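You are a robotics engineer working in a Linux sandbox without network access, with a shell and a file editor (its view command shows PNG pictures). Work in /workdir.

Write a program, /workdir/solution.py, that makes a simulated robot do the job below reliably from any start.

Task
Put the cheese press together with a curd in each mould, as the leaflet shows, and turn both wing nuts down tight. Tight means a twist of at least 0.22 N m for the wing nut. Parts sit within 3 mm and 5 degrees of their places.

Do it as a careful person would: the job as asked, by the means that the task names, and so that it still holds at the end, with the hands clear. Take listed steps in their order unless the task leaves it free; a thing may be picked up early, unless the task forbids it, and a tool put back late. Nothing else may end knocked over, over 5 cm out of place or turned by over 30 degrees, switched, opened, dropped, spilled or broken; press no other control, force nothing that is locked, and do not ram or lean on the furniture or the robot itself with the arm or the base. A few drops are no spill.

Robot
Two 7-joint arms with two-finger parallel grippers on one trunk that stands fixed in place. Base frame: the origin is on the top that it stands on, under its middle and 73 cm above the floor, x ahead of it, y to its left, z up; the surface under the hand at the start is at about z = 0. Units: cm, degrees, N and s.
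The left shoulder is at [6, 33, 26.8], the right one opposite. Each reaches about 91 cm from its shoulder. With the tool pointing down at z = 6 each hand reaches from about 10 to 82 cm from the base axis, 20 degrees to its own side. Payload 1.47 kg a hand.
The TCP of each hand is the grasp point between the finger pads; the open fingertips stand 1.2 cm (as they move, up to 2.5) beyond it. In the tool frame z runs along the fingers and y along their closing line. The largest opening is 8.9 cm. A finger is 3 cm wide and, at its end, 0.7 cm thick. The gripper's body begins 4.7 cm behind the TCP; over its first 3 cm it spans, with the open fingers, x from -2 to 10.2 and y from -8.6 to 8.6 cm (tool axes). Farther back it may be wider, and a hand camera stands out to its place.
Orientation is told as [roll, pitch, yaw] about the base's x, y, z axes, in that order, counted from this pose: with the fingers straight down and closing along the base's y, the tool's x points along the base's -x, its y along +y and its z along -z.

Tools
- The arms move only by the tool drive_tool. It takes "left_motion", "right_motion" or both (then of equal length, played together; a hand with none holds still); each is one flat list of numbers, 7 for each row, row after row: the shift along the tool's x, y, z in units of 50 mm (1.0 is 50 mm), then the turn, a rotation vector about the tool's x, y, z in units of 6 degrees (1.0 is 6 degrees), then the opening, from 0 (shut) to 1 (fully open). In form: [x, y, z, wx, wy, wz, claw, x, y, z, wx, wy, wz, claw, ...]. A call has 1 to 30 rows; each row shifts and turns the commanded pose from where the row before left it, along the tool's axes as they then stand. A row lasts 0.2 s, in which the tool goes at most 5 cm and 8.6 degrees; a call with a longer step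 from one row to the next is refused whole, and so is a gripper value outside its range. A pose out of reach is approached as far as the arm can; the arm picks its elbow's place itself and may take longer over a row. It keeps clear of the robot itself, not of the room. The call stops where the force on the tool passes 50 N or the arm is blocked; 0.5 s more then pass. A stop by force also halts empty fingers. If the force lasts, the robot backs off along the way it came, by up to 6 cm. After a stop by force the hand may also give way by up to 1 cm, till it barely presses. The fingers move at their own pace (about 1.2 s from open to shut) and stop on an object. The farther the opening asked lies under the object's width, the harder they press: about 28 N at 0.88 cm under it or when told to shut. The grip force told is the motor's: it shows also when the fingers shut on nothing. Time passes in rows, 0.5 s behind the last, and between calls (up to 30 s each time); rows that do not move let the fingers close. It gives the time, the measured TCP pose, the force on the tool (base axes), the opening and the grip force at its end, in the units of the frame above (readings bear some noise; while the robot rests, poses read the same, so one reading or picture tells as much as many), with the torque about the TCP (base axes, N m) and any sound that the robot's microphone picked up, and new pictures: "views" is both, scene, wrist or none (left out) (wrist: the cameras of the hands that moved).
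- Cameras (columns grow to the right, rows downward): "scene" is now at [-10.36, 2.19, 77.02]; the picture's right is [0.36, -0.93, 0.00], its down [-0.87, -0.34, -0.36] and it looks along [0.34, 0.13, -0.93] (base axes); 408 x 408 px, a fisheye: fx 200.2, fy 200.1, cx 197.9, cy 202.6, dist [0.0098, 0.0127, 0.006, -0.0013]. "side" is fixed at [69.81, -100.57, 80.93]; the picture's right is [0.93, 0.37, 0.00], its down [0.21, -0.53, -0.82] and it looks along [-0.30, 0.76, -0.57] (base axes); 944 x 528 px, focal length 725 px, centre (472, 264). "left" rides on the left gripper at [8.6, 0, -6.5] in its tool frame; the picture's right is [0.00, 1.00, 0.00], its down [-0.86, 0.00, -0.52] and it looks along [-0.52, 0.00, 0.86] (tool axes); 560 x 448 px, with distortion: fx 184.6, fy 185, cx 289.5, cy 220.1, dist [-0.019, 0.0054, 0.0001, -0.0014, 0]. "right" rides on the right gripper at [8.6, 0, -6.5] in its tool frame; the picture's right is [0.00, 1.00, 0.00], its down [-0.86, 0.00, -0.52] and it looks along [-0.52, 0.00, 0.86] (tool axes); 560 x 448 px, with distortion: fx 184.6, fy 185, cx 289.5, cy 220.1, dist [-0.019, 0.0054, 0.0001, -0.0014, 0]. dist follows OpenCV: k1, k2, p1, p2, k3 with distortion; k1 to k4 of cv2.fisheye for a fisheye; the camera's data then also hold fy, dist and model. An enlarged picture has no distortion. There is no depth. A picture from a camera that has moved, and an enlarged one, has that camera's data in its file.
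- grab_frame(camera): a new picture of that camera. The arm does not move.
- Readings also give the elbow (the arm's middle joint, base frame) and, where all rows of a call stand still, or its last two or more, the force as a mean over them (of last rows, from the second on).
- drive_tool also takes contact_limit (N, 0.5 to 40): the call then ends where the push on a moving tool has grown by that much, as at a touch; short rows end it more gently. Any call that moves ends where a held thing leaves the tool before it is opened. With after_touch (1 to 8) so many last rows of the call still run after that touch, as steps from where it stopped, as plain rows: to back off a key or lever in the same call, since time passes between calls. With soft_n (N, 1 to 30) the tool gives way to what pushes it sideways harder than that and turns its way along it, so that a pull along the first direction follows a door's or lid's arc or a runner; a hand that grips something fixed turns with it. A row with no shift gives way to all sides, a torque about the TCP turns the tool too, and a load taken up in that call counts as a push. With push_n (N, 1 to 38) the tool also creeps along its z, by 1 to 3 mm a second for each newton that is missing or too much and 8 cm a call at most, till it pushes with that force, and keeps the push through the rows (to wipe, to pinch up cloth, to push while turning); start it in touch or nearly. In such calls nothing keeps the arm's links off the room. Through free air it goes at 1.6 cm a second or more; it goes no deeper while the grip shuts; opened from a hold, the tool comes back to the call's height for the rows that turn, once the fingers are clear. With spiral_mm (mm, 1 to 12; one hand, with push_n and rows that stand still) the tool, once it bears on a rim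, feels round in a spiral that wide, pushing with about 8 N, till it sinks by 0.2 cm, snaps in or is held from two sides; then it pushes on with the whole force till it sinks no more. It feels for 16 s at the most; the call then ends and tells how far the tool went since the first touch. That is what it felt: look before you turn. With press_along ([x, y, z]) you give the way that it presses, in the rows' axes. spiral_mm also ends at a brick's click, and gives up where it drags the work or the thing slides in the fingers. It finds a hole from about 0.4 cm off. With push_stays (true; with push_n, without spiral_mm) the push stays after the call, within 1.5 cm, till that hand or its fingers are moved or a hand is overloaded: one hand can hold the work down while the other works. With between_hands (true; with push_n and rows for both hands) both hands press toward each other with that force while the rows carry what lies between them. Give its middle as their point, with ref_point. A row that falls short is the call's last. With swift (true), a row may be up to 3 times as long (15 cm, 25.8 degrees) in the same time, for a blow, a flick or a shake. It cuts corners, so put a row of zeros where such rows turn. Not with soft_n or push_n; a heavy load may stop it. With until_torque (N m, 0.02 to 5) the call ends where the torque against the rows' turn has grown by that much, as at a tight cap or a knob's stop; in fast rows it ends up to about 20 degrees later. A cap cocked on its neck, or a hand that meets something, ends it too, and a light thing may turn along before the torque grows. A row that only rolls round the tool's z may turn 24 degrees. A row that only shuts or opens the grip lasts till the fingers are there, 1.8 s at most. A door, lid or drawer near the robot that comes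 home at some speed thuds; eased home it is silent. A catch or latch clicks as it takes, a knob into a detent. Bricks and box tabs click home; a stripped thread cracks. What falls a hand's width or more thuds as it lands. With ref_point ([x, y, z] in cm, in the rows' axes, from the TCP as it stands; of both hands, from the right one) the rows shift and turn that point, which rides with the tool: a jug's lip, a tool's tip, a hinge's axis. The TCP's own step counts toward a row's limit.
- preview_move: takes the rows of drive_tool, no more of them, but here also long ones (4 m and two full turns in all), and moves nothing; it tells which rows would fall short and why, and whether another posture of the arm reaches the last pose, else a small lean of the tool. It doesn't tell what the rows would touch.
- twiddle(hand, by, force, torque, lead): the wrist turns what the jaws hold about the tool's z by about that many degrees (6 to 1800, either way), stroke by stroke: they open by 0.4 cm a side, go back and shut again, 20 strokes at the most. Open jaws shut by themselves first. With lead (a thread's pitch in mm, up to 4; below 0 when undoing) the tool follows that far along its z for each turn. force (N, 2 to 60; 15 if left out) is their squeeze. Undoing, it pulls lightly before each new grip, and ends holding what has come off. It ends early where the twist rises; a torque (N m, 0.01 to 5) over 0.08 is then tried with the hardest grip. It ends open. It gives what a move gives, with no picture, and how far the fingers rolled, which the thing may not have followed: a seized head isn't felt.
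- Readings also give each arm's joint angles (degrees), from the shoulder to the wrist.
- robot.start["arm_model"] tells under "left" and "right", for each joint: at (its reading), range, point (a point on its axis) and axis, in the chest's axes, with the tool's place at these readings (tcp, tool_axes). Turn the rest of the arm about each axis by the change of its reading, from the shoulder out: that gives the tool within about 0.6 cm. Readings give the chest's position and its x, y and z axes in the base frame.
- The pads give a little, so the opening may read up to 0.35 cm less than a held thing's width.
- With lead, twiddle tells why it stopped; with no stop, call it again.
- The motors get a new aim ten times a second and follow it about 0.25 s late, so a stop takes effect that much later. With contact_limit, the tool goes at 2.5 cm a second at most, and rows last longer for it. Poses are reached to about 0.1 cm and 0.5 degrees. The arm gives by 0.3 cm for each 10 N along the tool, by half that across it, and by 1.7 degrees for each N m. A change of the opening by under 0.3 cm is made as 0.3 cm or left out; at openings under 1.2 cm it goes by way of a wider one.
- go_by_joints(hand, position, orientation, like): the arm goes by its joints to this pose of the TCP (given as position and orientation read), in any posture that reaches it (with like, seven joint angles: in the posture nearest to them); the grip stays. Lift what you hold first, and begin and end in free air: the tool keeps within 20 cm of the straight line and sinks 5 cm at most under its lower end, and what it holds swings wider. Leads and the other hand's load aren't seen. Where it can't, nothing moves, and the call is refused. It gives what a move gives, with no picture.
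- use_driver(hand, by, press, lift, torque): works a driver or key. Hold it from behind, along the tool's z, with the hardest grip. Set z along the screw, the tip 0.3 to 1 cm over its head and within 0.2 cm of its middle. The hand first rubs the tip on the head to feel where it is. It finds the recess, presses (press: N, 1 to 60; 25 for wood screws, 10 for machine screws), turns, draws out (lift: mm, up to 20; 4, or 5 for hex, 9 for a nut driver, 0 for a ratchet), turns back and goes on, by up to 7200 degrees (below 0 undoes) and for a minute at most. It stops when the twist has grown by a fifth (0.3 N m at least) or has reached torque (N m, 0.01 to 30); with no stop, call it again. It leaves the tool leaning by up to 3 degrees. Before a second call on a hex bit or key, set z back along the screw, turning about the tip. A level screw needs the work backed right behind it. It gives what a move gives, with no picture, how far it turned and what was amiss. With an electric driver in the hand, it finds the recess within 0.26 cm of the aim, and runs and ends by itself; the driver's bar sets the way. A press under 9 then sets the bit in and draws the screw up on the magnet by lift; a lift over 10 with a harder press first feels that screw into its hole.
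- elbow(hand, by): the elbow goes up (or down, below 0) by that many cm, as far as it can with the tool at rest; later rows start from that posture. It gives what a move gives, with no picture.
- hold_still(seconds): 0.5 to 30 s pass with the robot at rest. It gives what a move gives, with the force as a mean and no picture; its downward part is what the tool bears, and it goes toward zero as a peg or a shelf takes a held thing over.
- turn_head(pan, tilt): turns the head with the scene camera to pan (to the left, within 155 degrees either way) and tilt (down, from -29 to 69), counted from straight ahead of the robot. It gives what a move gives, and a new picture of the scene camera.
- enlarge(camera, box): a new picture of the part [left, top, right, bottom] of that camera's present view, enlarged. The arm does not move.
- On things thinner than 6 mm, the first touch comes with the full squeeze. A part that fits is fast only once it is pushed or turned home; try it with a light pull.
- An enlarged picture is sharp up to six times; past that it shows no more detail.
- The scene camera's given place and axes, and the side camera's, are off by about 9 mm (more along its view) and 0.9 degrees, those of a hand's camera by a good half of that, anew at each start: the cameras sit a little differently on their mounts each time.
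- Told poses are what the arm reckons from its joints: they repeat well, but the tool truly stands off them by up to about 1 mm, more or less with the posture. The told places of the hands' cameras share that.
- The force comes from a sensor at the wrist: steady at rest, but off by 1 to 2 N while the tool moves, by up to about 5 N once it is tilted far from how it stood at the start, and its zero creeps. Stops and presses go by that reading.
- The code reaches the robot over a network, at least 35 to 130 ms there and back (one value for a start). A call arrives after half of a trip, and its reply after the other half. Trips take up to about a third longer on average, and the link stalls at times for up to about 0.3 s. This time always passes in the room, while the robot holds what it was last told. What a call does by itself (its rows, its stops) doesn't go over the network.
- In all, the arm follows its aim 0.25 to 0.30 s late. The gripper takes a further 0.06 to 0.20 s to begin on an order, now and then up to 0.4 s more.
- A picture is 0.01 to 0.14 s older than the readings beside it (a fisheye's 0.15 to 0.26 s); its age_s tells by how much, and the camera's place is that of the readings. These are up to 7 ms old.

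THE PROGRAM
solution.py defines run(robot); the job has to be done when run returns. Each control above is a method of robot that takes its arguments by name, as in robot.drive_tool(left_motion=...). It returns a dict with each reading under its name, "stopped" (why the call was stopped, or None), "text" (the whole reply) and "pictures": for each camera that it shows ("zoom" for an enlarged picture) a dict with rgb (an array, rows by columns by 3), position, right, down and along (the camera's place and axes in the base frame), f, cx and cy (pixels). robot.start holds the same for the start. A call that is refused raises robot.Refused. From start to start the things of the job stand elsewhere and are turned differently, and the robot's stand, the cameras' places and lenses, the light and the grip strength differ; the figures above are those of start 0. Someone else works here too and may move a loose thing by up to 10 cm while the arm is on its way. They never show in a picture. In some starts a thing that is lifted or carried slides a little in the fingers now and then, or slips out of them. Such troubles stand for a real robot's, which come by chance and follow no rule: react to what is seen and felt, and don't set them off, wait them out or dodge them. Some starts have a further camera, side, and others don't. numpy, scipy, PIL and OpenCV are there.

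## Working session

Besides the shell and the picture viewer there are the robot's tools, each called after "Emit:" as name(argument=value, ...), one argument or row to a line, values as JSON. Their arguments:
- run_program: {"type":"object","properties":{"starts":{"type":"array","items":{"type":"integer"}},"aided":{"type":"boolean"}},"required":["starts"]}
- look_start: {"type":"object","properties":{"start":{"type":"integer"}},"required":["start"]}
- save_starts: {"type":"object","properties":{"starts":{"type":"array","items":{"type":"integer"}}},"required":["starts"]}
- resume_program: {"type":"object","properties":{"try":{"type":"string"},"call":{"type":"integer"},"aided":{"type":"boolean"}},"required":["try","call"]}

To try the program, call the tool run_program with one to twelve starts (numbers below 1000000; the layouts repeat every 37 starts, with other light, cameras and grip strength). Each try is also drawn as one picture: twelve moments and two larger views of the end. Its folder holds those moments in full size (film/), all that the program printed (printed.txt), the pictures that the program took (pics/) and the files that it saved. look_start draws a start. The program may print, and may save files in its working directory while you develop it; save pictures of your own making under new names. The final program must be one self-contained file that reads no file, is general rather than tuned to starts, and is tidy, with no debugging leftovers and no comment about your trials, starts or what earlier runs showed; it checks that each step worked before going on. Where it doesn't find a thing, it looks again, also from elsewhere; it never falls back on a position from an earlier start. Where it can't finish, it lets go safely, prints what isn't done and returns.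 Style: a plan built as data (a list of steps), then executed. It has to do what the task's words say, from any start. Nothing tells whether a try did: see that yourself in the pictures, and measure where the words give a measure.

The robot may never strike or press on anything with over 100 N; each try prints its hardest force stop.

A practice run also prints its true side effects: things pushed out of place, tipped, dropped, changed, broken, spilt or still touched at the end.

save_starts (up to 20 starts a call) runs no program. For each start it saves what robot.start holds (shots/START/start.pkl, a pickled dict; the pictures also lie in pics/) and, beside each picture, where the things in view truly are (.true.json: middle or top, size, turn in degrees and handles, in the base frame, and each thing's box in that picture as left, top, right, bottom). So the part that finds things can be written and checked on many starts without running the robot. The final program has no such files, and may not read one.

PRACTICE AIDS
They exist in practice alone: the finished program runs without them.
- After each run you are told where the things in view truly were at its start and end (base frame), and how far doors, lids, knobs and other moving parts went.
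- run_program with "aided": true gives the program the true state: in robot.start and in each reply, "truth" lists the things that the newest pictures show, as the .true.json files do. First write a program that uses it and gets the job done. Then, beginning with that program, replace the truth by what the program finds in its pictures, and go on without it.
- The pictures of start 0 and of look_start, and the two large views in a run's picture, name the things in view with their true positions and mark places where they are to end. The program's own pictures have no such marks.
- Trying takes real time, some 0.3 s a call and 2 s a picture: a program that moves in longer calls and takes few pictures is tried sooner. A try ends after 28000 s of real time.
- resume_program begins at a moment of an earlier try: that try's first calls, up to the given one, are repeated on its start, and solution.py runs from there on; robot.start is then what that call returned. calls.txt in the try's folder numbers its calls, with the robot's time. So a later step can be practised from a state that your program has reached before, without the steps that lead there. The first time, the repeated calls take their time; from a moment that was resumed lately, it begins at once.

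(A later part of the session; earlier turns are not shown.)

```bash
cd /workdir; cat src/c_fit.py src/d_find.py
```

```text
# ---------------------------------------------------------------- pictures

TONE_SCALE = 1000


class View:
    """An undistorted picture, its camera, and the things known to stand in the way."""

    def __init__(self, picture, correction, side):
        left, _, right = np.linalg.svd(np.array([picture[k] for k in ("right", "down", "along")]).T)
        self.told = pose(picture["position"], left @ right)
        self.rgb, self.side = picture["rgb"], side
        self.focal, self.centre = picture["f"], np.array([picture["cx"], picture["cy"]]) - 0.5
        self.tone = np.uint16(TONE_SCALE * cv2.GaussianBlur(np.sqrt(np.float32(self.rgb) + 8), (0, 0), 0.7))
        self.tool, self.hand, self.shares = self.told @ inverse(CAMERA), [], None
        self.correct(correction)

    def correct(self, correction):
        self.frame = self.told @ correction
        self.eye = self.frame[:3, 3]

    def project(self, points):
        local = (points - self.eye) @ self.frame[:3, :3]
        depth = np.maximum(local[..., 2], 1e-3)
        return local[..., :2] / depth[..., None] * self.focal + self.centre, depth

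    def inside(self, pixels, margin=2):
        return ((pixels >= margin) & (pixels <= np.array(self.rgb.shape[1::-1]) - 1 - margin)).all(-1)

    def open_to(self, points, obstacles):
        """Which points are in the picture and hidden by none of the (shape, pose, growth) obstacles."""
        free = self.inside(self.project(points)[0])
        for shape, frame, grow in [*self.hand, *obstacles]:
            to_middle = carry(frame, shape.middle) - self.eye
            rays = unit(points - self.eye)
            near = free & (np.linalg.norm(np.cross(rays, to_middle), axis=1) < shape.reach + 0.5)
            if near.any():
                back = inverse(frame)
                free[near] = ~shape.hides(carry(back, points[near]), carry(back, self.eye), grow)
        return free

    def edges_across(self, pixels, normals, reach):
        """The three strongest edges within reach pixels of each point: offsets and strengths."""
        step = max(0.7, reach / 14)
        offsets = np.arange(-np.ceil(reach / step) - 2, np.ceil(reach / step) + 3) * step
        line = pixels[:, None] + offsets[:, None] * normals[:, None]
        along = (normals[:, ::-1] * [1, -1])[:, None] * max(1.2, step)
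        profile = sum(1.0 * cv2.remap(self.tone, np.float32(line + k * along), None, cv2.INTER_LINEAR,
                                      borderMode=cv2.BORDER_REPLICATE) for k in (-1, 0, 1)) / (3 * TONE_SCALE)
        slope = np.linalg.norm(profile[:, 2:] - profile[:, :-2], axis=2)
        before, peak, after = slope[:, :-2], slope[:, 1:-1], slope[:, 2:]
        strength = np.where((peak > before) & (peak >= after), peak, 0)
        place = offsets[2:-2] + step * (after - before) / np.maximum(2 * (2 * peak - before - after), 1e-6)
        best = np.argsort(-strength, axis=1)[:, :3]
        return np.take_along_axis(place, best, 1), np.take_along_axis(strength, best, 1)


def match_edges(shape, frame, views, obstacles, reach):
    """For each visible edge point: it, the direction across its edge, the size of a pixel there, its say
    (less where edges crowd in the picture), and the distances to the picture's edges nearby with their strengths."""
    found = []
    for view in views:
        points = carry(frame, shape.outline(carry(inverse(frame), view.eye)))
        seen = view.open_to(points, [(shape, frame, -0.03), *obstacles])
        if seen.sum() < 4:
            continue
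        points, tangents = points[seen], shape.tangents[seen] @ frame[:3, :3].T
        pixels, depth = view.project(points)
        normals = unit(view.project(points + 0.01 * tangents)[0] - pixels)[:, ::-1] * [1, -1]
        size = depth / view.focal
        across = np.c_[normals, -((pixels - view.centre) * normals).sum(1) / view.focal] @ view.frame[:3, :3].T
        offsets, strengths = view.edges_across(pixels, normals, max(2.5, reach / np.median(size)))
        apart = cdist(pixels, pixels, "sqeuclidean") * (size[:, None] / (0.4 * shape.step)) ** 2
        say = 1.1 / np.exp(-0.5 * np.minimum(apart, 30, dtype=np.float32)).sum(1)
        found.append((points, across, size, say, offsets * size[:, None], strengths))
    return [np.concatenate(column) for column in zip(*found)]


@dataclass
class Fit:
    pose: np.ndarray
    support: float          # the share of the visible edges that were found
    count: int              # the number of visible edge points
    colour: float = 1.0     # the share of the visible surface that has the right colour

    @property
    def trust(self):
        return self.support * self.colour * min(1, self.count / 30)

    @property
    def close_trust(self):
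        """The same from close by, where the hand's shadow dulls the colours."""
        return self.support * self.colour ** 0.4 * min(1, self.count / 20)


def fit_edges(shape, frame, views, obstacles=(), play=(2, 2, 2, 20, 20, 20), axes=np.eye(3), pivot=None, reach=0.6):
    """Moves a shape until its edges lie on those of the pictures.

    play is how far it is expected to shift (cm) and turn (degrees) along and about axes through its point pivot.
    """
    start, basis, pivot = frame, np.kron(np.eye(2), axes), shape.middle if pivot is None else pivot
    stiffness = basis @ np.diag(1 / np.r_[play[:3], np.radians(play[3:])] ** 2) @ basis.T
    support, count = 0.0, 0
    for width in [w for w in (2, 1.2, 0.8, 0.6, 0.4, 0.3) if w <= reach] + [0.2, 0.12]:
        matches = match_edges(shape, frame, views, obstacles, width)
        if not matches:
            return Fit(start, 0.0, 0)
        points, across, size, say, offsets, strengths = matches
        middle = carry(frame, pivot)
        slopes = np.c_[across, np.cross(points - middle, across)]
        gone = np.r_[middle - carry(start, pivot), np.radians(turn_vector(frame[:3, :3] @ start[:3, :3].T))]
        trust = strengths ** 2 / (strengths ** 2 + 0.35 ** 2)
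        step = np.zeros(6)
        for spread in np.linspace(0.6, 0.3, 6) * width:
            misses = offsets - (slopes @ step)[:, None]
            weights = trust * np.sqrt(strengths) * np.exp(-0.5 * (misses / np.hypot(spread, 0.5 * size)[:, None]) ** 2)
            weights = weights * (say / (weights.sum(1) + 0.3) / (0.06 ** 2 + (1.5 * size) ** 2))[:, None]
            step = np.linalg.solve(slopes.T * weights.sum(1) @ slopes + stiffness,
                                   slopes.T @ (weights * offsets).sum(1) - stiffness @ gone)
        frame = pose(middle + step[:3], turn(np.degrees(step[3:]))) @ pose(-middle) @ frame
        close = np.abs(offsets - (slopes @ step)[:, None]) < np.hypot(0.05, 0.8 * size)[:, None]
        support, count = np.average((trust * close).max(1), weights=say), round(say.sum())
    return Fit(frame, support, count)


def calibrate(views):
    """How a hand's camera truly sits on its mount, from the features that its pictures share."""
    sift, matcher = cv2.SIFT_create(900, contrastThreshold=0.008, enable_precise_upscale=True), cv2.BFMatcher()
    features = []
    for view in views:
        keys, descriptors = sift.detectAndCompute(cv2.cvtColor(view.rgb, cv2.COLOR_RGB2GRAY), None)
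        rays = np.c_[(np.array([key.pt for key in keys]) - view.centre) / view.focal, np.ones(len(keys))]
        above_hand = rays[:, 1] < 0.16
        features.append((unit(rays[above_hand]), descriptors[above_hand]))
    pairs = [(i, j, features[i][0][best.queryIdx], features[j][0][best.trainIdx])
             for i, j in itertools.combinations(range(len(views)), 2)
             for best, second in matcher.knnMatch(features[i][1], features[j][1], k=2)
             if best.distance < 0.75 * second.distance]
    if len(pairs) < 40:
        return np.eye(4)
    first, second, first_rays, second_rays = map(np.array, zip(*pairs))
    told = np.array([view.told for view in views])

    def misses(values, kept, spread):
        frames = told @ pose(values[:3], turn(values[3:]))
        baseline = frames[second, :3, 3] - frames[first, :3, 3]
        ray_a = np.einsum("nij,nj->ni", frames[first, :3, :3], first_rays)
        ray_b = np.einsum("nij,nj->ni", frames[second, :3, :3], second_rays)
        plane_a, plane_b = np.cross(baseline, ray_a), np.cross(baseline, ray_b)
        pixels = (plane_a * ray_b).sum(1) / np.sqrt((plane_a ** 2 + plane_b ** 2).sum(1)) * views[0].focal
        return np.r_[pixels[kept] / spread, values / 0.6]

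    values, everything = np.zeros(6), np.ones(len(pairs), bool)
    for limit in (10, 4, 2, 1.2):
        kept = np.abs(misses(values, everything, 1)[:-6]) < limit
        values = least_squares(misses, values, args=(kept, limit / 4), loss="cauchy").x
    return pose(values[:3], turn(values[3:]))


# ---------------------------------------------------------------- finding things

# Colours as seen beside the mat's green: log red/green, log blue/green and log brightness, with their spreads.
COLOURS = {"green": ((0, 0, 0), (0.08, 0.06, 0.4)),
           "table": ((0.58, -0.16, 0.14), (0.05, 0.07, 0.22)),
           "brown": ((0.63, -0.15, 0.13), (0.05, 0.07, 0.22)),
           "dark": ((0.58, -0.06, -0.3), (0.08, 0.07, 0.3)),
           "pale": ((0.49, -0.14, 0.58), (0.05, 0.06, 0.33)),
           "cream": ((0.36, 0.04, 0.75), (0.05, 0.05, 0.35)),
           "grey": ((0.33, 0.14, 0.6), (0.05, 0.05, 0.5)),
           "blue": ((0.1, 0.35, 0), (0.14, 0.11, 0.6)),
           "red": ((1.15, 0.03, -0.4), (0.27, 0.15, 0.5)),
           "brass": ((0.58, -0.7, 0.1), (0.13, 0.27, 0.7))}


@dataclass(eq=False)
class Thing:
    kind: Kind
    pose: np.ndarray
    placed: bool = False

    @property
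    def middle(self):
        return carry(self.pose, self.kind.shape.middle)

    def distance(self, points):
        return self.kind.shape.distance(carry(inverse(self.pose), points))


def as_obstacles(things):
    return [(thing.kind.shape, thing.pose, 0.08) for thing in things]


def is_green(rgb):
    red, green, blue = np.moveaxis(rgb.astype(np.float32), -1, 0)
    return (green > 1.18 * red + 2) & (green > 1.02 * blue)


def colour_shares(view):
    """For each colour, how surely (0 to 255) each pixel has it; and under "edge", how surely an edge runs there."""
    if view.shares is None:
        rgb = cv2.GaussianBlur(view.rgb, (0, 0), 0.8).astype(np.float32)
        green = is_green(rgb)
        mat = np.median(rgb[green], axis=0) if green.mean() > 0.01 else rgb.mean() * np.array([0.5, 0.72, 0.6])
        logs = np.log((rgb + 4) / (mat + 4))
        features = np.stack([logs[..., 0] - logs[..., 1], logs[..., 2] - logs[..., 1], logs[..., 1]], -1)
        odds = {name: (1 + (((features - np.float32(mean)) / np.float32(spread)) ** 2).sum(-1) / 4) ** -3.5
                for name, (mean, spread) in COLOURS.items()}
        best = np.max(list(odds.values()), axis=0) + 1e-3
        view.shares = {name: np.uint8(255.9 * odds[name] / best) for name in odds}
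        slope = sum(cv2.Sobel(view.tone, cv2.CV_32F, *way, scale=1 / TONE_SCALE) ** 2 for way in ((1, 0), (0, 1))).sum(-1)
        view.shares["edge"] = np.uint8(255.9 * cv2.GaussianBlur(slope / (slope + 25), (0, 0), 1.0))
    return view.shares


def find_mat(views):
    """The pose of the mat, roughly, or None if the pictures do not show all of it."""
    grid = np.stack(np.meshgrid(np.arange(0, 85, 0.5), np.arange(-100, 100, 0.5), MAT_TOP, indexing="ij"), -1)[:, :, 0]
    green = np.any([is_green(cv2.remap(cv2.GaussianBlur(view.rgb, (0, 0), 1), np.float32(view.project(grid)[0]),
                                       None, cv2.INTER_LINEAR)) for view in views], axis=0)
    green = ndimage.binary_opening(green)
    labels, count = ndimage.label(ndimage.binary_dilation(green, iterations=8))
    if count == 0:
        return None
    green &= labels == 1 + np.argmax(ndimage.sum(green, labels, range(1, count + 1)))
    middle, sides, angle = cv2.minAreaRect(np.float32(grid[green][:, :2]))
    if np.abs(np.sort(sides)[::-1] / 2 - MAT_HALF).max() > 3:
        return None
    return pose((*middle, 0), turn(Z * ((angle + 90 * (sides[1] > sides[0])) % 180)))


def floor_under(mat, points):
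    return MAT_TOP * (np.abs(carry(inverse(mat.pose), points)[..., :2]) < MAT_HALF).all(-1)


class Hull:
    """A box of space that tells, for each colour, how well all pictures agree on that colour at each place."""

    CELL = 0.4

    def __init__(self, views, low, high, colours, things=()):
        self.low = np.asarray(low, float)
        axes = [np.arange(a, b, self.CELL, dtype=np.float32) for a, b in zip(low, high)]
        self.places = np.stack(np.meshgrid(*axes, indexing="ij"), -1)
        flat = self.places.reshape(len(axes[0]), -1, 3)
        colours = {*colours, "edge"}
        sums = {colour: np.zeros(flat.shape[:2], np.float32) for colour in colours}
        counts = np.full(flat.shape[:2], 0.7, np.float32)
        for view in views:
            pixels = np.array([np.float32(view.project(row)[0]) for row in flat])
            clear = np.ones(view.rgb.shape[:2], np.float32)
            for shape, frame, _ in [*view.hand, *as_obstacles(things)]:
                for solid in shape.solids:
                    outline = np.clip(view.project(carry(frame, solid.corners))[0], -3000, 3000)
                    cv2.fillConvexPoly(clear, cv2.convexHull(np.int32(outline)), 0.15 * (frame is not view.tool))
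            counts += cv2.remap(clear, pixels, None, cv2.INTER_NEAREST)
            for colour in colours:
                evidence = clear * np.log1p(np.float32(colour_shares(view)[colour]) / 32) / np.log(9)
                sums[colour] += cv2.remap(np.float32(evidence), pixels, None, cv2.INTER_LINEAR)
        self.volumes = {colour: np.pad((sums.pop(colour) / counts).reshape(self.places.shape[:3])[1:-1, 1:-1, :-1] ** 2,
                                       ((1, 1), (1, 1), (0, 1))) for colour in colours}
        for thing in things:
            self.carve(thing)

    def cells(self, points):
        return tuple(np.clip(np.rint((points[..., k] - self.low[k]) / self.CELL).astype(int), 0, size - 1)
                     for k, size in enumerate(self.places.shape[:3]))

    def carve(self, thing, colours=None):
        """Forgets what a thing accounts for."""
        corners = carry(thing.pose, thing.kind.shape.corners)
        low, high = self.cells(corners.min(0) - 0.6), self.cells(corners.max(0) + 0.6)
        region = tuple(slice(a, b + 1) for a, b in zip(low, high))
        taken = thing.distance(self.places[region]) < 0.5
        for colour in self.volumes.keys() - {"edge"} if colours is None else colours:
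            self.volumes[colour][region][taken] = 0

    def guesses(self, kind, mat, random):
        """Poses in which a part would fill its colour well: bred from many ways for it to stand or lie."""
        volume, shape = self.volumes[kind.colour], kind.shape
        inner, outer, rim = (points - shape.middle for points in shape.probes)
        edges = self.volumes["edge"] * ndimage.maximum_filter(volume, 3)
        radii = np.sqrt((inner ** 2).sum(1).mean() - (inner ** 2).mean(0)) + 0.3

        def spread(points, places, axes):
            return places[:, None] + points @ axes.transpose(0, 2, 1)

        def settle(places, axes, share):
            low = spread(rim, places, axes)
            height = (low[..., 2] - floor_under(mat, low)).min(1)
            return places - np.outer(height * ((random.random(len(places)) < share) | (height < 0)), Z)

        def merit(places, axes):
            return (volume[self.cells(spread(inner, places, axes))].mean(1)
                    - 0.8 * volume[self.cells(spread(outer, places, axes))].mean(1)
                    + 2 * edges[self.cells(spread(rim, places, axes))].mean(1))

        count = 5000
        weights = np.maximum(volume - ndimage.uniform_filter(volume, (25, 25, 1)), 0) ** 3 * ndimage.maximum_filter(edges, 5)
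        weights = weights.ravel().astype(float) + 1e-15
        seeds = self.places.reshape(-1, 3)[random.choice(len(weights), count, p=weights / weights.sum())]
        axes = (turn(np.outer(random.uniform(0, 360, count), Z))
                @ turn(np.outer(random.choice([0, 0, 0, 0, 20, -20, 90, 90, 110, 180], count), X)))
        places = settle(seeds - np.einsum("nij,nj->ni", axes, random.choice(inner, count)), axes, 0.7)
        merits = np.concatenate(list(map(merit, np.split(places, 5), np.split(axes, 5))))
        for step in (1.5, 1.2, 1.0, 0.8, 0.6, 0.5, 0.4, 0.3, 0.25, 0.2):
            order = np.argsort(-merits)
            niches = np.c_[np.floor(places[order] / 4), np.rint(axes[order, :, 2])]
            best = order[np.sort(np.unique(niches, axis=0, return_index=True)[1])[:round(10 + 40 * step)]]
            parents = np.repeat(best, 30)
            sway = random.normal(0, step, (len(parents), 3)) * (random.random((len(parents), 3)) < 0.4)
            new_axes = axes[parents] @ turn(np.degrees(sway / radii))
            new_places = settle(places[parents] + random.normal(0, step, (len(parents), 3)) * [0.7, 0.7, 0.4], new_axes, 0.5)
            places, axes = np.r_[places[best], new_places], np.r_[axes[best], new_axes]
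            merits = np.r_[merits[best], merit(new_places, new_axes)]
        chosen = []
        for k in np.argsort(-merits)[:400]:
            if merits[k] > max(0.06, 0.6 * merits.max()) and all(
                    np.linalg.norm(places[k] - places[j]) > 2 or abs(axes[k, :, 2] @ axes[j, :, 2] - 1) > 0.15 for j in chosen):
                chosen.append(k)
        return [pose(places[k], axes[k]) @ pose(-shape.middle) for k in chosen[:6]]


def colour_match(kind, frame, views, obstacles):
    """The share of a part's visible surface that has its colour, if it stands so."""
    points, shares = carry(frame, kind.shape.probes[0]), [[0.5]]
    for view in views:
        columns, rows = np.rint(view.project(points[view.open_to(points, obstacles)])[0]).astype(int).T
        shares.append(np.sqrt((colour_shares(view)[kind.colour][rows, columns] + 0.3) / 255.3))
    return float(np.concatenate(shares).mean())


def turned_over(kind):
    return pose(kind.shape.middle) @ spin(X * 180) @ pose(-kind.shape.middle)


def height_above_floor(kind, frame, mat):
    rim = carry(frame, np.r_[kind.shape.corners, kind.shape.probes[2]])
    return (rim[:, 2] - floor_under(mat, rim)).min()


def tidy(kind, frame, mat):
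    """A measured pose made exact: right way up if the part has no top, upright and resting if it nearly is."""
    middle = kind.shape.middle
    if kind.flips and lean(frame) > 90:
        frame = frame @ turned_over(kind)
    if lean(frame) < 4 and abs(frame[2, 0]) * kind.shape.reach < 0.25:
        frame = pose(carry(frame, middle), turn(swing(frame[:3, 2], Z)) @ frame[:3, :3]) @ pose(-middle)
    height = height_above_floor(kind, frame, mat)
    return pose(-Z * height * (abs(height) < 0.35)) @ frame


def in_sight(views, point):
    """Whether at least two pictures take in a point."""
    return sum(view.inside(view.project(point)[0], 10) for view in views) > 1


def best_views(views, points, obstacles):
    """The pictures that show some points best, all by one hand: the two arms differ by a millimetre or two."""
    worth = {view: view.open_to(points, obstacles).mean() / np.sum((view.eye - points.mean(0)) ** 2) for view in views}
    ranked = sorted(filter(worth.get, views), key=worth.get, reverse=True)
    by_hand = [[view for view in ranked if view.side == side][:6] for side in (-1, 1)]
    return max(by_hand, key=lambda group: sum(map(worth.get, group)))


def examine(kind, guess, views, others, **options):
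    """Fits a part to the pictures near a guess, and checks its colour, which counts for less beside long edges."""
    obstacles = as_obstacles(others)
    views = best_views(views, carry(guess, kind.shape.probes[2]), obstacles) if len(views) > 1 else views
    fit = fit_edges(kind.shape, guess, views, obstacles, **options)
    return replace(fit, colour=colour_match(kind, fit.pose, views, obstacles) ** (0.4 if kind.long else 1))


def best_fit(kind, guesses, view, others, **options):
    """Tries guesses, the likeliest first, until one fits a close picture well."""
    best = None
    for guess in guesses:
        fit = examine(kind, guess, [view], others, **options)
        if best is None or fit.close_trust > best.close_trust + 0.05:
            best = fit
        if best.support > (0.82 if kind.long else 0.75) or best.count < 30:
            break
    return best


def slid(kind, frame):
    """A long part's pose shifted along its length: most of its edges would look the same there."""
    return [frame @ pose(X * way * distance) for distance in np.arange(1, 11) for way in (1, -1) if kind.long]


def detect(kind, count, hull, views, mat, known):
    """Up to count more things of a kind, besides the known ones."""
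    random, found = np.random.default_rng(len(known)), []
    for _ in range(count + 3):
        guesses = hull.guesses(kind, mat, random)
        if kind is MOULD:
            guesses += [guess @ turned_over(kind) for guess in guesses if lean(guess) > 60]
        rated = [examine(kind, guess, views, known + found, reach=0.8) for guess in guesses]
        DEBUG(kind, rated, guesses)  # dev
        before = len(found)
        for fit in sorted(rated, key=lambda fit: (0.3 - fit.trust) * fit.count):
            thing = Thing(kind, tidy(kind, fit.pose, mat))
            body = carry(thing.pose, kind.shape.probes[0])
            if (len(found) < count and fit.trust > 0.52 and height_above_floor(kind, thing.pose, mat) > -1.2
                    and all(np.mean(other.distance(body) < 0) < 0.1 for other in known + found)):
                found.append(thing)
                hull.carve(thing)
        if len(found) == count or not guesses:
            break
        if len(found) == before:
            hull.carve(Thing(kind, guesses[0]), [kind.colour])
    return found
```

```bash
cd /workdir; cat src/e_arm.py src/b_kit.py
```

```text
# ---------------------------------------------------------------- arms

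class Trouble(Exception):
    """Something did not go as planned; the step may be tried again."""


class Lost(Trouble):
    """A thing has to be looked for, first near the place where it was last known."""

    def __init__(self, message, thing):
        super().__init__(message)
        self.kind, self.place = thing.kind, thing.middle


class Link:
    """The robot, and its newest readings."""

    def __init__(self, robot):
        self.robot, self.reply = robot, robot.start

    def call(self, control, **arguments):
        try:
            self.reply = getattr(self.robot, control)(**arguments)
        except self.robot.Refused as refusal:
            raise Trouble(f"{control} was refused: {refusal}") from refusal
        return self.reply["stopped"]


class Arm:
    """One arm with its gripper and camera.

    Its moves are laid out in coordinates of its own: distance and bearing from the shoulder, height,
    the tool's swing from the vertical (two numbers) and the wrist's twist.
    """

    TWIST_LIMIT = 155

    def __init__(self, link, name):
        self.link, self.name = link, name
        self.side = 1 if name == "left" else -1
        self.shoulder = np.array([6, 33 * self.side, 26.8])
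        self.correction = np.eye(4)
        self.lens = link.robot.start["pictures"][name]
        self.bias = View(self.lens, self.correction, self.side).tool[:3, 3] - self.read("position")
        self.aim, self.claw = self.pose, FULL_OPENING
        self.rest = self.frame(np.array([32, 55 * self.side, 38, 0, 0, 35 * self.side]))

    def read(self, what):
        return np.array(self.link.reply[f"{self.name}_{what}"], float)

    @property
    def pose(self):
        axes = Rotation.from_euler("xyz", self.read("orientation"), degrees=True).as_matrix() @ DOWN
        return pose(self.read("position") + self.bias, axes)

    @property
    def twist(self):
        return self.coordinates(self.aim)[5]

    def coordinates(self, frame):
        away = frame[:2, 3] - self.shoulder[:2]
        tilt = swing(Z, -frame[:3, 2])
        twist = wrap(heading(turn(-tilt) @ frame[:3, 0]) - heading(away))
        return np.array([np.hypot(*away), heading(away), frame[2, 3], tilt[0], tilt[1], twist])

    def frame(self, coordinates):
        distance, bearing, height, *tilt, twist = coordinates
        place = self.shoulder * [1, 1, 0] + turn(Z * bearing) @ X * distance + Z * height
        return pose(place, turn([*tilt, 0]) @ turn(Z * (bearing + twist + 180)) @ DOWN)

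    def between(self, start, end, step, turn_step=8.0):
        """The poses that lead from one pose to another; a long way bends round the shoulder."""
        first, last = self.coordinates(start), self.coordinates(end)
        if abs(first[5]) > self.TWIST_LIMIT + 10:
            wrist = self.side * self.read("joint angles")[6]
            first[5] = wrist + wrap(first[5] - wrist)
        if abs(last[5]) > self.TWIST_LIMIT + 10:
            last[5] = first[5] + wrap(last[5] - first[5])
        straight = np.linalg.norm(end[:3, 3] - start[:3, 3]) < 12

        def sample(count):
            shares = np.arange(count + 1) / count
            frames = np.array([self.frame(first + share * (last - first)) for share in shares])
            if straight:
                frames[:, :3, 3] = start[:3, 3] + np.outer(shares, end[:3, 3] - start[:3, 3])
            return frames

        shifts, turns = np.linalg.norm(differences(sample(10)).reshape(-1, 2, 3), axis=2).max(0)
        return list(sample(int(np.ceil(10.3 * max(shifts / step, turns / turn_step, 0.01))))[1:])

    def path(self, way, step, turn_step=8.0, pause=1):
        frames = [self.aim]
        for target in way:
            if not np.allclose(target, frames[-1], atol=1e-4):
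                frames += [frames[-1]] * pause * (len(frames) > 1) + self.between(frames[-1], target, step, turn_step)
        return frames

    def rows(self, frames, claw):
        steps = differences(np.array(frames)) / [5, 5, 5, 6, 6, 6]
        return {f"{self.name}_motion": np.c_[steps, np.full(len(steps), claw / FULL_OPENING)].ravel().tolist()}

    def reconciled(self, aim):
        """Rows count from the commanded pose, which is not told. Reckoned from the rows alone, it would drift."""
        error = turn_vector(self.pose[:3, :3] @ aim[:3, :3].T)
        return pose(self.pose[:3, 3], turn(0.3 * error) @ aim[:3, :3])

    def follow(self, frames, **options):
        """Drives along poses that begin with the present aim. Returns whether a touch asked for ended it."""
        for first in range(0, len(frames) - 1, 30):
            piece = frames[first:first + 31]
            stopped = self.link.call("drive_tool", **self.rows(piece, self.claw), **options)
            short = not alike(piece[-1], self.pose, 1.5, 6)
            self.aim = self.pose if stopped or short or "push_n" in options else self.reconciled(piece[-1])
            if stopped and options and "left the tool" not in stopped:
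                return True
            if stopped or short and "push_n" not in options:
                raise Trouble(f"the {self.name} hand did not get there: {stopped or 'it fell short'}")
        return False

    def move(self, *way, step=4.5, **options):
        return self.follow(self.path(way, step), **options)

    def roll(self, angle, step=23.0, **options):
        """Turns about the tool's own axis, clockwise as seen from above. Returns whether a twist ended it."""
        shares = np.linspace(0, 1, 1 + int(np.ceil(abs(angle) / step)))
        return self.follow([self.aim @ spin(Z * angle * share) for share in shares], **options)

    def grip(self, opening):
        self.claw = min(max(opening, 0), FULL_OPENING)
        for _ in range(2):
            with contextlib.suppress(Trouble):
                return self.follow([self.aim] * 2)

    def settle(self):
        """Waits for the fingers to come to rest: on a soft thing they work to and fro at first."""
        openings = []
        while len(openings) < 4 or np.ptp(openings[-4:]) > 0.13 and len(openings) < 14:
            self.link.call("hold_still", seconds=0.5)
            openings.append(self.read("opening"))

    def untangle(self):
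        """Goes to rest by the joints, in the arm's natural posture."""
        angles = Rotation.from_matrix(self.rest[:3, :3] @ DOWN).as_euler("xyz", degrees=True)
        self.link.call("go_by_joints", hand=self.name, position=self.rest[:3, 3].tolist(), orientation=angles.tolist(),
                       like=[-55, -35, 0, 125, 0, 90, 35])
        self.aim = self.pose

    def may_reach(self, frame):
        """A quick test that rules out poses beyond this arm, and those that would stretch it straight."""
        along = frame[:3, 2]
        flange = frame[:3, 3] - 24.7 * along - self.shoulder
        outward = unit(flange * [1, 1, 0])
        wrist = flange - 7.6 * unit(outward - along * (outward @ along))
        distance, bearing, *_, twist = self.coordinates(frame)
        return (abs(twist) <= self.TWIST_LIMIT and np.hypot(*flange[:2]) > 17 and np.linalg.norm(wrist) < 62.5
                and distance > 8 and abs(bearing) < 125)

    def reaches(self, *way):
        if not all(map(self.may_reach, way)):
            return False
        for coarseness in (1, 2, 4, 8):
            frames = self.path(way, 8 * coarseness, 20 * coarseness, pause=0)
            if len(frames) <= 31:
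                break
        try:
            return len(frames) < 2 or "fall short" not in self.link.robot.preview_move(**self.rows(frames, self.claw))["text"]
        except self.link.robot.Refused:
            return False

    def viewpoint(self, target, bearing, down, distance, above=15):
        """The tool pose that has the camera look at a target, which then shows above the picture's middle."""
        axes = turn(Z * bearing) @ turn(Y * (down - 58.9 - above)) @ DOWN
        eye = target - distance * turn(Z * bearing) @ turn(Y * down) @ X
        return pose(eye - axes @ CAMERA[:3, 3], axes)

    def picture(self, points):
        """An enlarged picture that takes in these points, as far as the camera does, once the arm has come to rest."""
        self.link.call("hold_still", seconds=0.5)
        local = carry(inverse(self.pose @ CAMERA @ self.correction), points)
        pixels = local[:, :2] / np.maximum(local[:, 2:], 0.5) * self.lens["f"] + [self.lens["cx"], self.lens["cy"]]
        limit = np.array(self.lens["rgb"].shape[1::-1])
        low, high = np.clip(pixels.min(0), 0, limit), np.clip(pixels.max(0), 0, limit)
        half = limit * np.clip(((high - low) / limit).max() / 2, 1 / 12, 0.49)
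        middle = np.clip((low + high) / 2, half, limit - half)
        reply = self.link.robot.enlarge(camera=self.name, box=np.r_[middle - half, middle + half].tolist())
        view = View(reply["pictures"]["zoom"], self.correction, self.side)
        view.hand = [(hand_model(round(float(self.read("opening")), 1))[0], view.tool, 0.12)]
        return view


# ---------------------------------------------------------------- the kit and the hand
# A part's origin is the middle of its underside; its x runs along its length.

RODS, MOULDS = (-14.2, 14.2), (0.0, -6.7, 6.7)
BASE_TOP, RECESS_FLOOR, ROD_TOP = 2.55, 2.1, 18.45
PLAIN_TIP = 1.1         # how far a nut slides onto a rod before the thread takes it
LEAD = 0.125            # how far it goes down in one turn
HUB = 1.72              # the diameter of a nut's hub
WING_LAG = 21           # by how much the wings trail the pads that hold the hub
ROUND_THE_WINGS = 5.8   # the opening at which the fingers pass round a nut
FLOOR = 0.4             # thickness of the pan's and the moulds' floors
STEMS_TOP = RECESS_FLOOR + 2 * FLOOR + 4.2 + 7.2
NUT_SEAT = STEMS_TOP + 1.8 + 0.5
MAT_HALF, MAT_TOP = (43, 16), 1.0
DOWN = np.diag([-1.0, 1.0, -1.0])
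FULL_OPENING = 8.9


def slab(half_x, half_y, height, holes=()):
    return box((-half_x, half_x), (-half_y, half_y), (0, height), holes)


def base_shape():
    recess = box((-11.9, 11.9), (-5.17, 5.17), (RECESS_FLOOR, 4))
    return Shape([slab(16.5, 6.5, BASE_TOP, [recess]), *(drum(0.4, BASE_TOP, ROD_TOP - 0.1, x) for x in RODS)],
                 [rectangle(16.5, 6.5, BASE_TOP), rectangle(16.5, 6.5, 0), rectangle(11.9, 5.17, BASE_TOP)],
                 [(radius, z, x) for x in RODS for radius, z in ((0.3, ROD_TOP), (0.4, ROD_TOP - 0.15))],
                 [(0.4, 8, ROD_TOP - 0.15, x) for x in RODS])


def pan_shape():
    return Shape([slab(11.75, 5, 2, [box((-11.45, 11.45), (-4.7, 4.7), (FLOOR, 3))])],
                 [rectangle(11.75, 5, 2), rectangle(11.75, 5, 0), rectangle(11.45, 4.7, 2)])


def holder_shape():
    tabs = (-10.68, 10.68)
    return Shape([slab(11.25, 4.5, 1, [drum(3, -1, 2, x) for x in MOULDS]),
                  *(box((x - 0.45, x + 0.45), (-2.5, 2.5), (1, 3.4)) for x in tabs)],
                 [rectangle(11.25, 4.5, 1), rectangle(11.25, 4.5, 0), *(rectangle(0.4, 2.45, 3.3, x) for x in tabs)],
                 [(3, z, x) for x in MOULDS for z in (0, 1)])


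def bar_shape(half_width, height, holes):
    return Shape([slab(16, half_width, height, [drum(radius, -1, height + 1, x) for radius, x in holes])],
                 [rectangle(16, half_width, z) for z in (0, height)],
                 [(radius, z, x) for radius, x in holes for z in (0, height)])


def tube_shape(radius, bore, height, floor=-1.0, step=0.4):
    rings = [(radius, 0, 0), (radius, height, 0), (bore, height, 0)] + [(bore, 0, 0)] * (floor < 0)
    return Shape([drum(radius, 0, height, 0, [drum(bore, floor, height + 1)])], [], rings,
                 [(radius, 0, height, 0)], step)


def curd_shape(flattened=1.0):
    rings = [circle(radius, z, count=32) * [1, flattened, 1] for radius, z in ((2, 0.02), (2.35, 0.4), (2.35, 3.8), (2, 4.18))]
    return Shape([Convex(np.vstack(rings))], rings, [], [(2.35 * flattened, 0.4, 3.8, 0)], 0.4)


def plunger_shape():
    return Shape([drum(2.45, 0, 1.4), Convex(np.r_[circle(0.8, 1.4), circle(0.8, 6.8), circle(0.5, 7.2)])], [],
                 [(2.45, 0.1, 0), (2.45, 1.4, 0), (0.8, 6.8, 0), (0.5, 7.2, 0)],
                 [(2.45, 0.1, 1.4, 0), (0.8, 2.2, 6.8, 0)], 0.4)


def nut_shape():
    wing = np.array([(0.75, 0.24), (1.81, 0.52), (2.3, 1.32), (2.2, 2.2), (1.51, 2.28), (0.75, 1.28)])
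    faces = [[np.c_[side * wing[:, 0], np.full(6, y), wing[:, 1]] for y in (-0.13, 0.13)] for side in (-1, 1)]
    return Shape([drum(0.86, 0, 1.23, 0, [drum(0.41, -1, 2)]), *(Convex(np.vstack(pair)) for pair in faces)],
                 faces[0] + faces[1], [(radius, z, 0) for radius in (0.86, 0.41) for z in (0, 1.23)],
                 [(0.86, 0, 1.23, 0)], 0.2)


@dataclass(frozen=True)
class Pinch:
    """A place to take a part by. Unless frame turns it, the hand comes from above and closes along the part's y."""
    middle: tuple
    width: float
    depths: tuple                       # how far past the middle the fingertips may go, best first
    pitches: tuple = (0,)               # how far the hand may lean about the closing line
    frame: tuple = (0, 0, 0)
    squeeze: float = 1.0                # how far under the width the fingers are told to close
    aside: float = 0.95                 # how far off the pads' middle a leaning hand may take it
    askew: float = 0.0                  # how far a lying part may be rolled out of line with the fingers
    scoops: bool = False                # the fingertips have to close right on the surface
    makeshift: bool = False             # only good for shifting the part to where it can be taken better


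@dataclass(frozen=True, eq=False)
class Kind:
    name: str
    shape: Shape
    colour: str = ""
    count: int = 1
    pinches: tuple = ()
    round: bool = False                 # the same however it is turned about its z
    flips: bool = False                 # the same upside down
    drop: float = 0.0                   # how far above its seat it may be let go
    squeezed: Shape = None              # its shape between the fingers, if it is soft

    @property
    def long(self):
        return self.shape.reach > 10


def bar_pinches(width, height):
    """By the middle; else nearer an end, or by what stands above the mat if the bar lies right beside it."""
    middle = Pinch((0, 0, height / 2), width, (height / 2 - 0.27, 0.05, -0.2))
    upper_edges = replace(middle, depths=(height / 2 - MAT_TOP - 0.13,), scoops=True)
    others = (middle, 3.5), (middle, 6.5), (middle, 9), (upper_edges, 0), (upper_edges, 5), (middle, 11.5)
    return middle, *(replace(pinch, middle=(x, 0, height / 2), makeshift=True) for pinch, x in others)


ANY_PITCH = (0, 15, 30, 45, 57)
LENGTHWISE, ENDWISE = (0, 0, 90), (90, 0, 0)
MAT = Kind("mat", Shape([slab(*MAT_HALF, MAT_TOP)], [rectangle(*MAT_HALF, MAT_TOP)], step=1.0))
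BASE = Kind("base", base_shape(), "brown")
PAN = Kind("pan", pan_shape(), "blue", 1, (Pinch((0, 4.85, 1.4), 0.3, (0.75, 0.4)),), drop=0.4)
HOLDER = Kind("mould holder", holder_shape(), "pale", 1,
              (Pinch((0, 0, 0.6), 8.0, (0.3,), frame=LENGTHWISE), Pinch((3.35, 0, 0.6), 1.3, (0.3,), frame=LENGTHWISE)))
MOULD = Kind("mould", tube_shape(2.9, 2.6, 6.5, FLOOR), "grey", 3,
             (Pinch((0, 0, 4.8), 5.8, (1.2, 0.5), ANY_PITCH), Pinch((0, 0, 2.5), 5.8, (0.8,), (90, 135))), True)
CURD = Kind("curd", curd_shape(), "cream", 3, (Pinch((0, 0, 3.2), 4.7, (0.5,), ANY_PITCH, squeeze=0.65),),
            True, True, 3.9, curd_shape(0.91))
PLUNGER = Kind("plunger", plunger_shape(), "pale", 3,
               (Pinch((0, 0, 5.5), 1.6, (1.0, 0.4), ANY_PITCH), Pinch((0, 0, 4.2), 1.6, (0.7, 0.3), (75, 90, 105))), True)
SPACER = Kind("spacer", tube_shape(1.0, 0.45, 8), "red", 2,
              (Pinch((0, 0, 7), 2.0, (0.9, 0.3), ANY_PITCH), Pinch((0, 0, 4.5), 2.0, (0.7, 0.3), (33, 45, 57, 90))),
              True, True, 3.6)
GUIDE_BAR = Kind("guide bar", bar_shape(2.0, 1.4, [(0.47, x) for x in RODS] + [(0.95, x) for x in MOULDS]), "pale", 1,
                 bar_pinches(4.0, 1.4), flips=True)
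PRESS_BAR = Kind("press bar", bar_shape(1.6, 1.8, [(0.47, x) for x in RODS]), "dark", 1,
                 bar_pinches(3.2, 1.8), flips=True)
WASHER = Kind("washer", tube_shape(1.4, 0.45, 0.5, step=0.25), "grey", 2,
              (Pinch((0, 0, 0.25), 2.8, (0.5, 0.13), (0, 15)),), True, True, 0.9)
WING_TIPS = Pinch((0, 0, 1.4), 4.6, (0.9, 0.6), (0, 135), LENGTHWISE)
NUT = Kind("wing nut", nut_shape(), "brass", 2,
           (WING_TIPS, Pinch((0, 0, 1.4), 4.6, (0.72, 0.55, 0.4), (90, 120), LENGTHWISE, aside=0.6, askew=21, scoops=True),
            Pinch((0, 0, 1.14), 2.28, (0.72, 0.55), (0,), ENDWISE, askew=21),
            Pinch((1.75, 0, 1.4), 0.3, (0.7,), (33, 45, 57, 90))))
PARTS = (PAN, HOLDER, GUIDE_BAR, PRESS_BAR, MOULD, CURD, PLUNGER, SPACER, NUT, WASHER)

# To keep clear of: the arms' columns, the head's mast, the idle hand, and the leaflet on its stand (in the mat's frame).
COLUMN = Kind("column", Shape([drum(6.8, 0, 22)]))
MAST = Kind("mast", Shape([drum(5.6, 0, 4), box((-4.5, 4.5), (-4, 4), (0, 11)), box((-10, 7.5), (-2.7, 2.7), (5, 13)),
                           Convex(np.r_[rectangle(2, 2, 12), rectangle(2, 2, 62, -14)])]))
IDLE_HAND = Kind("hand", Shape([drum(12, -3, 35)]))
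LEAFLET = Kind("leaflet", Shape([Convex([(x, y, z) for x in (-20, 24) for y, z in ((-17.3, 0), (-40, 0), (-32.7, 27))])]))

CAMERA = pose((8.6, 0, -6.5), turn(Y * -31.13) @ turn(Z * 90))


def fingertip(opening):
    """How far beyond the TCP the fingers end; they swing on links."""
    return np.sqrt(5.5 ** 2 - (opening / 2 - 0.9) ** 2) - 3.0


def block_surface(near, far, step):
    """Points all over the block between two rectangles (x from, x to, y from, y to, z)."""
    sizes = np.maximum(near[1] - near[0], far[1] - far[0]), max(near[3] - near[2], far[3] - far[2]), near[4] - far[4]
    grid = np.array(list(itertools.product(*(np.linspace(0, 1, 1 + int(np.ceil(size / step))) for size in sizes))))
    u, v, w = grid[((grid == 0) | (grid == 1)).any(1)].T
    x0, x1, y0, y1, z = (np.outer(1 - w, near) + np.outer(w, far)).T
    return np.c_[x0 + u * (x1 - x0), y0 + v * (y1 - y0), z]


@functools.cache
def hand_model(opening):
    """The gripper in its tool frame: its shape, points on it, and the room that each point needs."""
    pad, tip = opening / 2, fingertip(opening)
    elbow = 4.8 + 0.85 * pad
    finger = [((-1.5, 1.5, pad, pad + 0.65, tip), (-1.5, 1.5, pad, pad + 0.65, tip - 3.8), 0.5, 0.0),
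              ((-1, 1, pad, pad + 1.25, tip - 1.4), (-1.3, 1.3, pad, pad + 1.6, tip - 4.3), 0.7, 0.1),
              ((-0.8, 0.8, pad, pad + 2, tip - 4), (-0.8, 0.8, 2, elbow, -6), 0.7, 0.3),
              ((-0.8, 0.8, 4, elbow, -6), (-0.8, 0.8, 4, 5, -9), 0.7, 0.3)]
    blocks = [(block_surface(near, far, step) * [1, side, 1], room) for near, far, step, room in finger
              for side in (-1, 1)]
    blocks += [(block_surface(near, far, 0.9), 0.4) for near, far in (
        ((-2, 2.7, -5.1, 5.1, -4.7), (-3.75, 3.75, -5.1, 5.1, -15)),
        ((-5.5, -3, -1.6, 1.6, -7.5), (-5.5, -3, -1.6, 1.6, -11.5)))]
    shape = Shape([Convex(points) for points, _ in blocks])
    blocks += [(block_surface((7.2, 10.9, -1.5, 1.5, -5.4), (3, 10.9, -1.5, 1.5, -12), 0.9), 0.4),
               (np.outer(np.arange(-18, -29, -2), Z), 5.5)]
    return shape, np.vstack([points for points, _ in blocks]), np.concatenate([[room] * len(p) for p, room in blocks])
```

```bash
cd /workdir; cat dev/lg.sh; ls runs | tail -15; ls runs/042_start19 | head -30; grep -n "=====\|TROUBLE" runs/042_start19/out.txt | cut -c1-170 | tail -50
```

```text
# lg.sh run [from-tag] : the log, short
grep -v "  detect\| things \|  stop stopped in row.*changed" /workdir/runs/$1/out.txt | sed -n "/${2:-.}/,\$p" | sed 's/  */ /g' | cut -c1-${3:-190}
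039_start24
040_start24
041_start21
042_start15
042_start19
042_start21
042_start24
042_start28
042_start29
042_start32
042_start33
042_start34
042_start35
042_start36
042_start6
calls.txt
film
film.png
out.txt
ov_0093.jpg
ov_0097.jpg
ov_0104.jpg
ov_0108.jpg
ov_0111.jpg
ov_0114.jpg
ov_0122.jpg
ov_0127.jpg
ov_0149.jpg
ov_0156.jpg
ov_0181.jpg
ov_0188.jpg
ov_0192.jpg
ov_0195.jpg
ov_0198.jpg
ov_0205.jpg
ov_0211.jpg
ov_0218.jpg
ov_0225.jpg
ov_0229.jpg
ov_0232.jpg
ov_0236.jpg
ov_0242.jpg
ov_0247.jpg
ov_0254.jpg
ov_0258.jpg
234: 733.8 #498 ===== 12
252: 789.6 #534 ===== 13
257: 805.1 #546 TROUBLE the fingers met something beside the guide bar 
258: 805.1 #546 ===== t546
284: 880.4 #593 ===== 14
295: 925.8 #622 ===== 15
301: 944.3 #636 TROUBLE the left hand did not get there: stopped in row 3 (left hand): the held thing left the tool; the commanded pose is now the measured one 
302: 944.3 #636 ===== t636
322:1010.5 #682 ===== 16
327:1030.5 #694 TROUBLE the fingers met something beside the washer 
328:1030.5 #694 ===== t694
335:1071.2 #723 TROUBLE the fingers met something beside the washer 
336:1071.2 #723 ===== t723
346:1120.6 #761 ===== r761
361:1164.1 #789 ===== 17
369:1196.2 #807 TROUBLE the right hand did not get there: stopped in row 12 (right hand): the held thing left the tool; the commanded pose is now the measured one 
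370:1196.2 #807 ===== t807
387:1255.8 #848 ===== r848
391:1266.5 #857 TROUBLE the wing nut is no longer where it was 
392:1266.5 #857 ===== t857
411:1325.2 #901 ===== 18
422:1391.3 #941 ===== r941
432:1427.3 #964 ===== r964
445:1477.0 #999 TROUBLE wing nut 2 is not to be seen in its place 
446:1477.0 #999 ===== t999
505:1772.5 #1200 TROUBLE no wing nut is to be seen 
506:1772.5 #1200 ===== t1200
566:2097.6 #1408 TROUBLE no wing nut is to be seen 
567:2097.6 #1408 ===== t1408
604:2379.8 #1600 TROUBLE no hand can take the wing nut 
605:2379.8 #1600 ===== t1600
626:2527.8 #1695 TROUBLE no hand can take the wing nut 
627:2527.8 #1695 ===== t1695
631:2556.5 #1708 TROUBLE the washer is no longer where it was 
632:2556.5 #1708 ===== t1708
790:3055.8 #2028 ===== r2028
794:3078.1 #2037 TROUBLE the washer is no longer where it was 
795:3078.1 #2037 ===== t2037
926:3403.0 #2240 ===== r2240
955:3532.5 #2330 ===== r2330
959:3559.1 #2339 TROUBLE the washer is no longer where it was 
960:3559.1 #2339 ===== t2339
1039:3796.2 #2491 ===== r2491
1043:3808.4 #2500 TROUBLE the washer is no longer where it was 
1044:3808.4 #2500 ===== t2500
1069:3851.4 #2525 ===== r2525
1180:4151.5 #2716 ===== r2716
1191:4162.1 #2720 ===== r2720
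1210:4264.2 #2798 ===== r2798
1316:4555.4 #2978 ===== r2978
```

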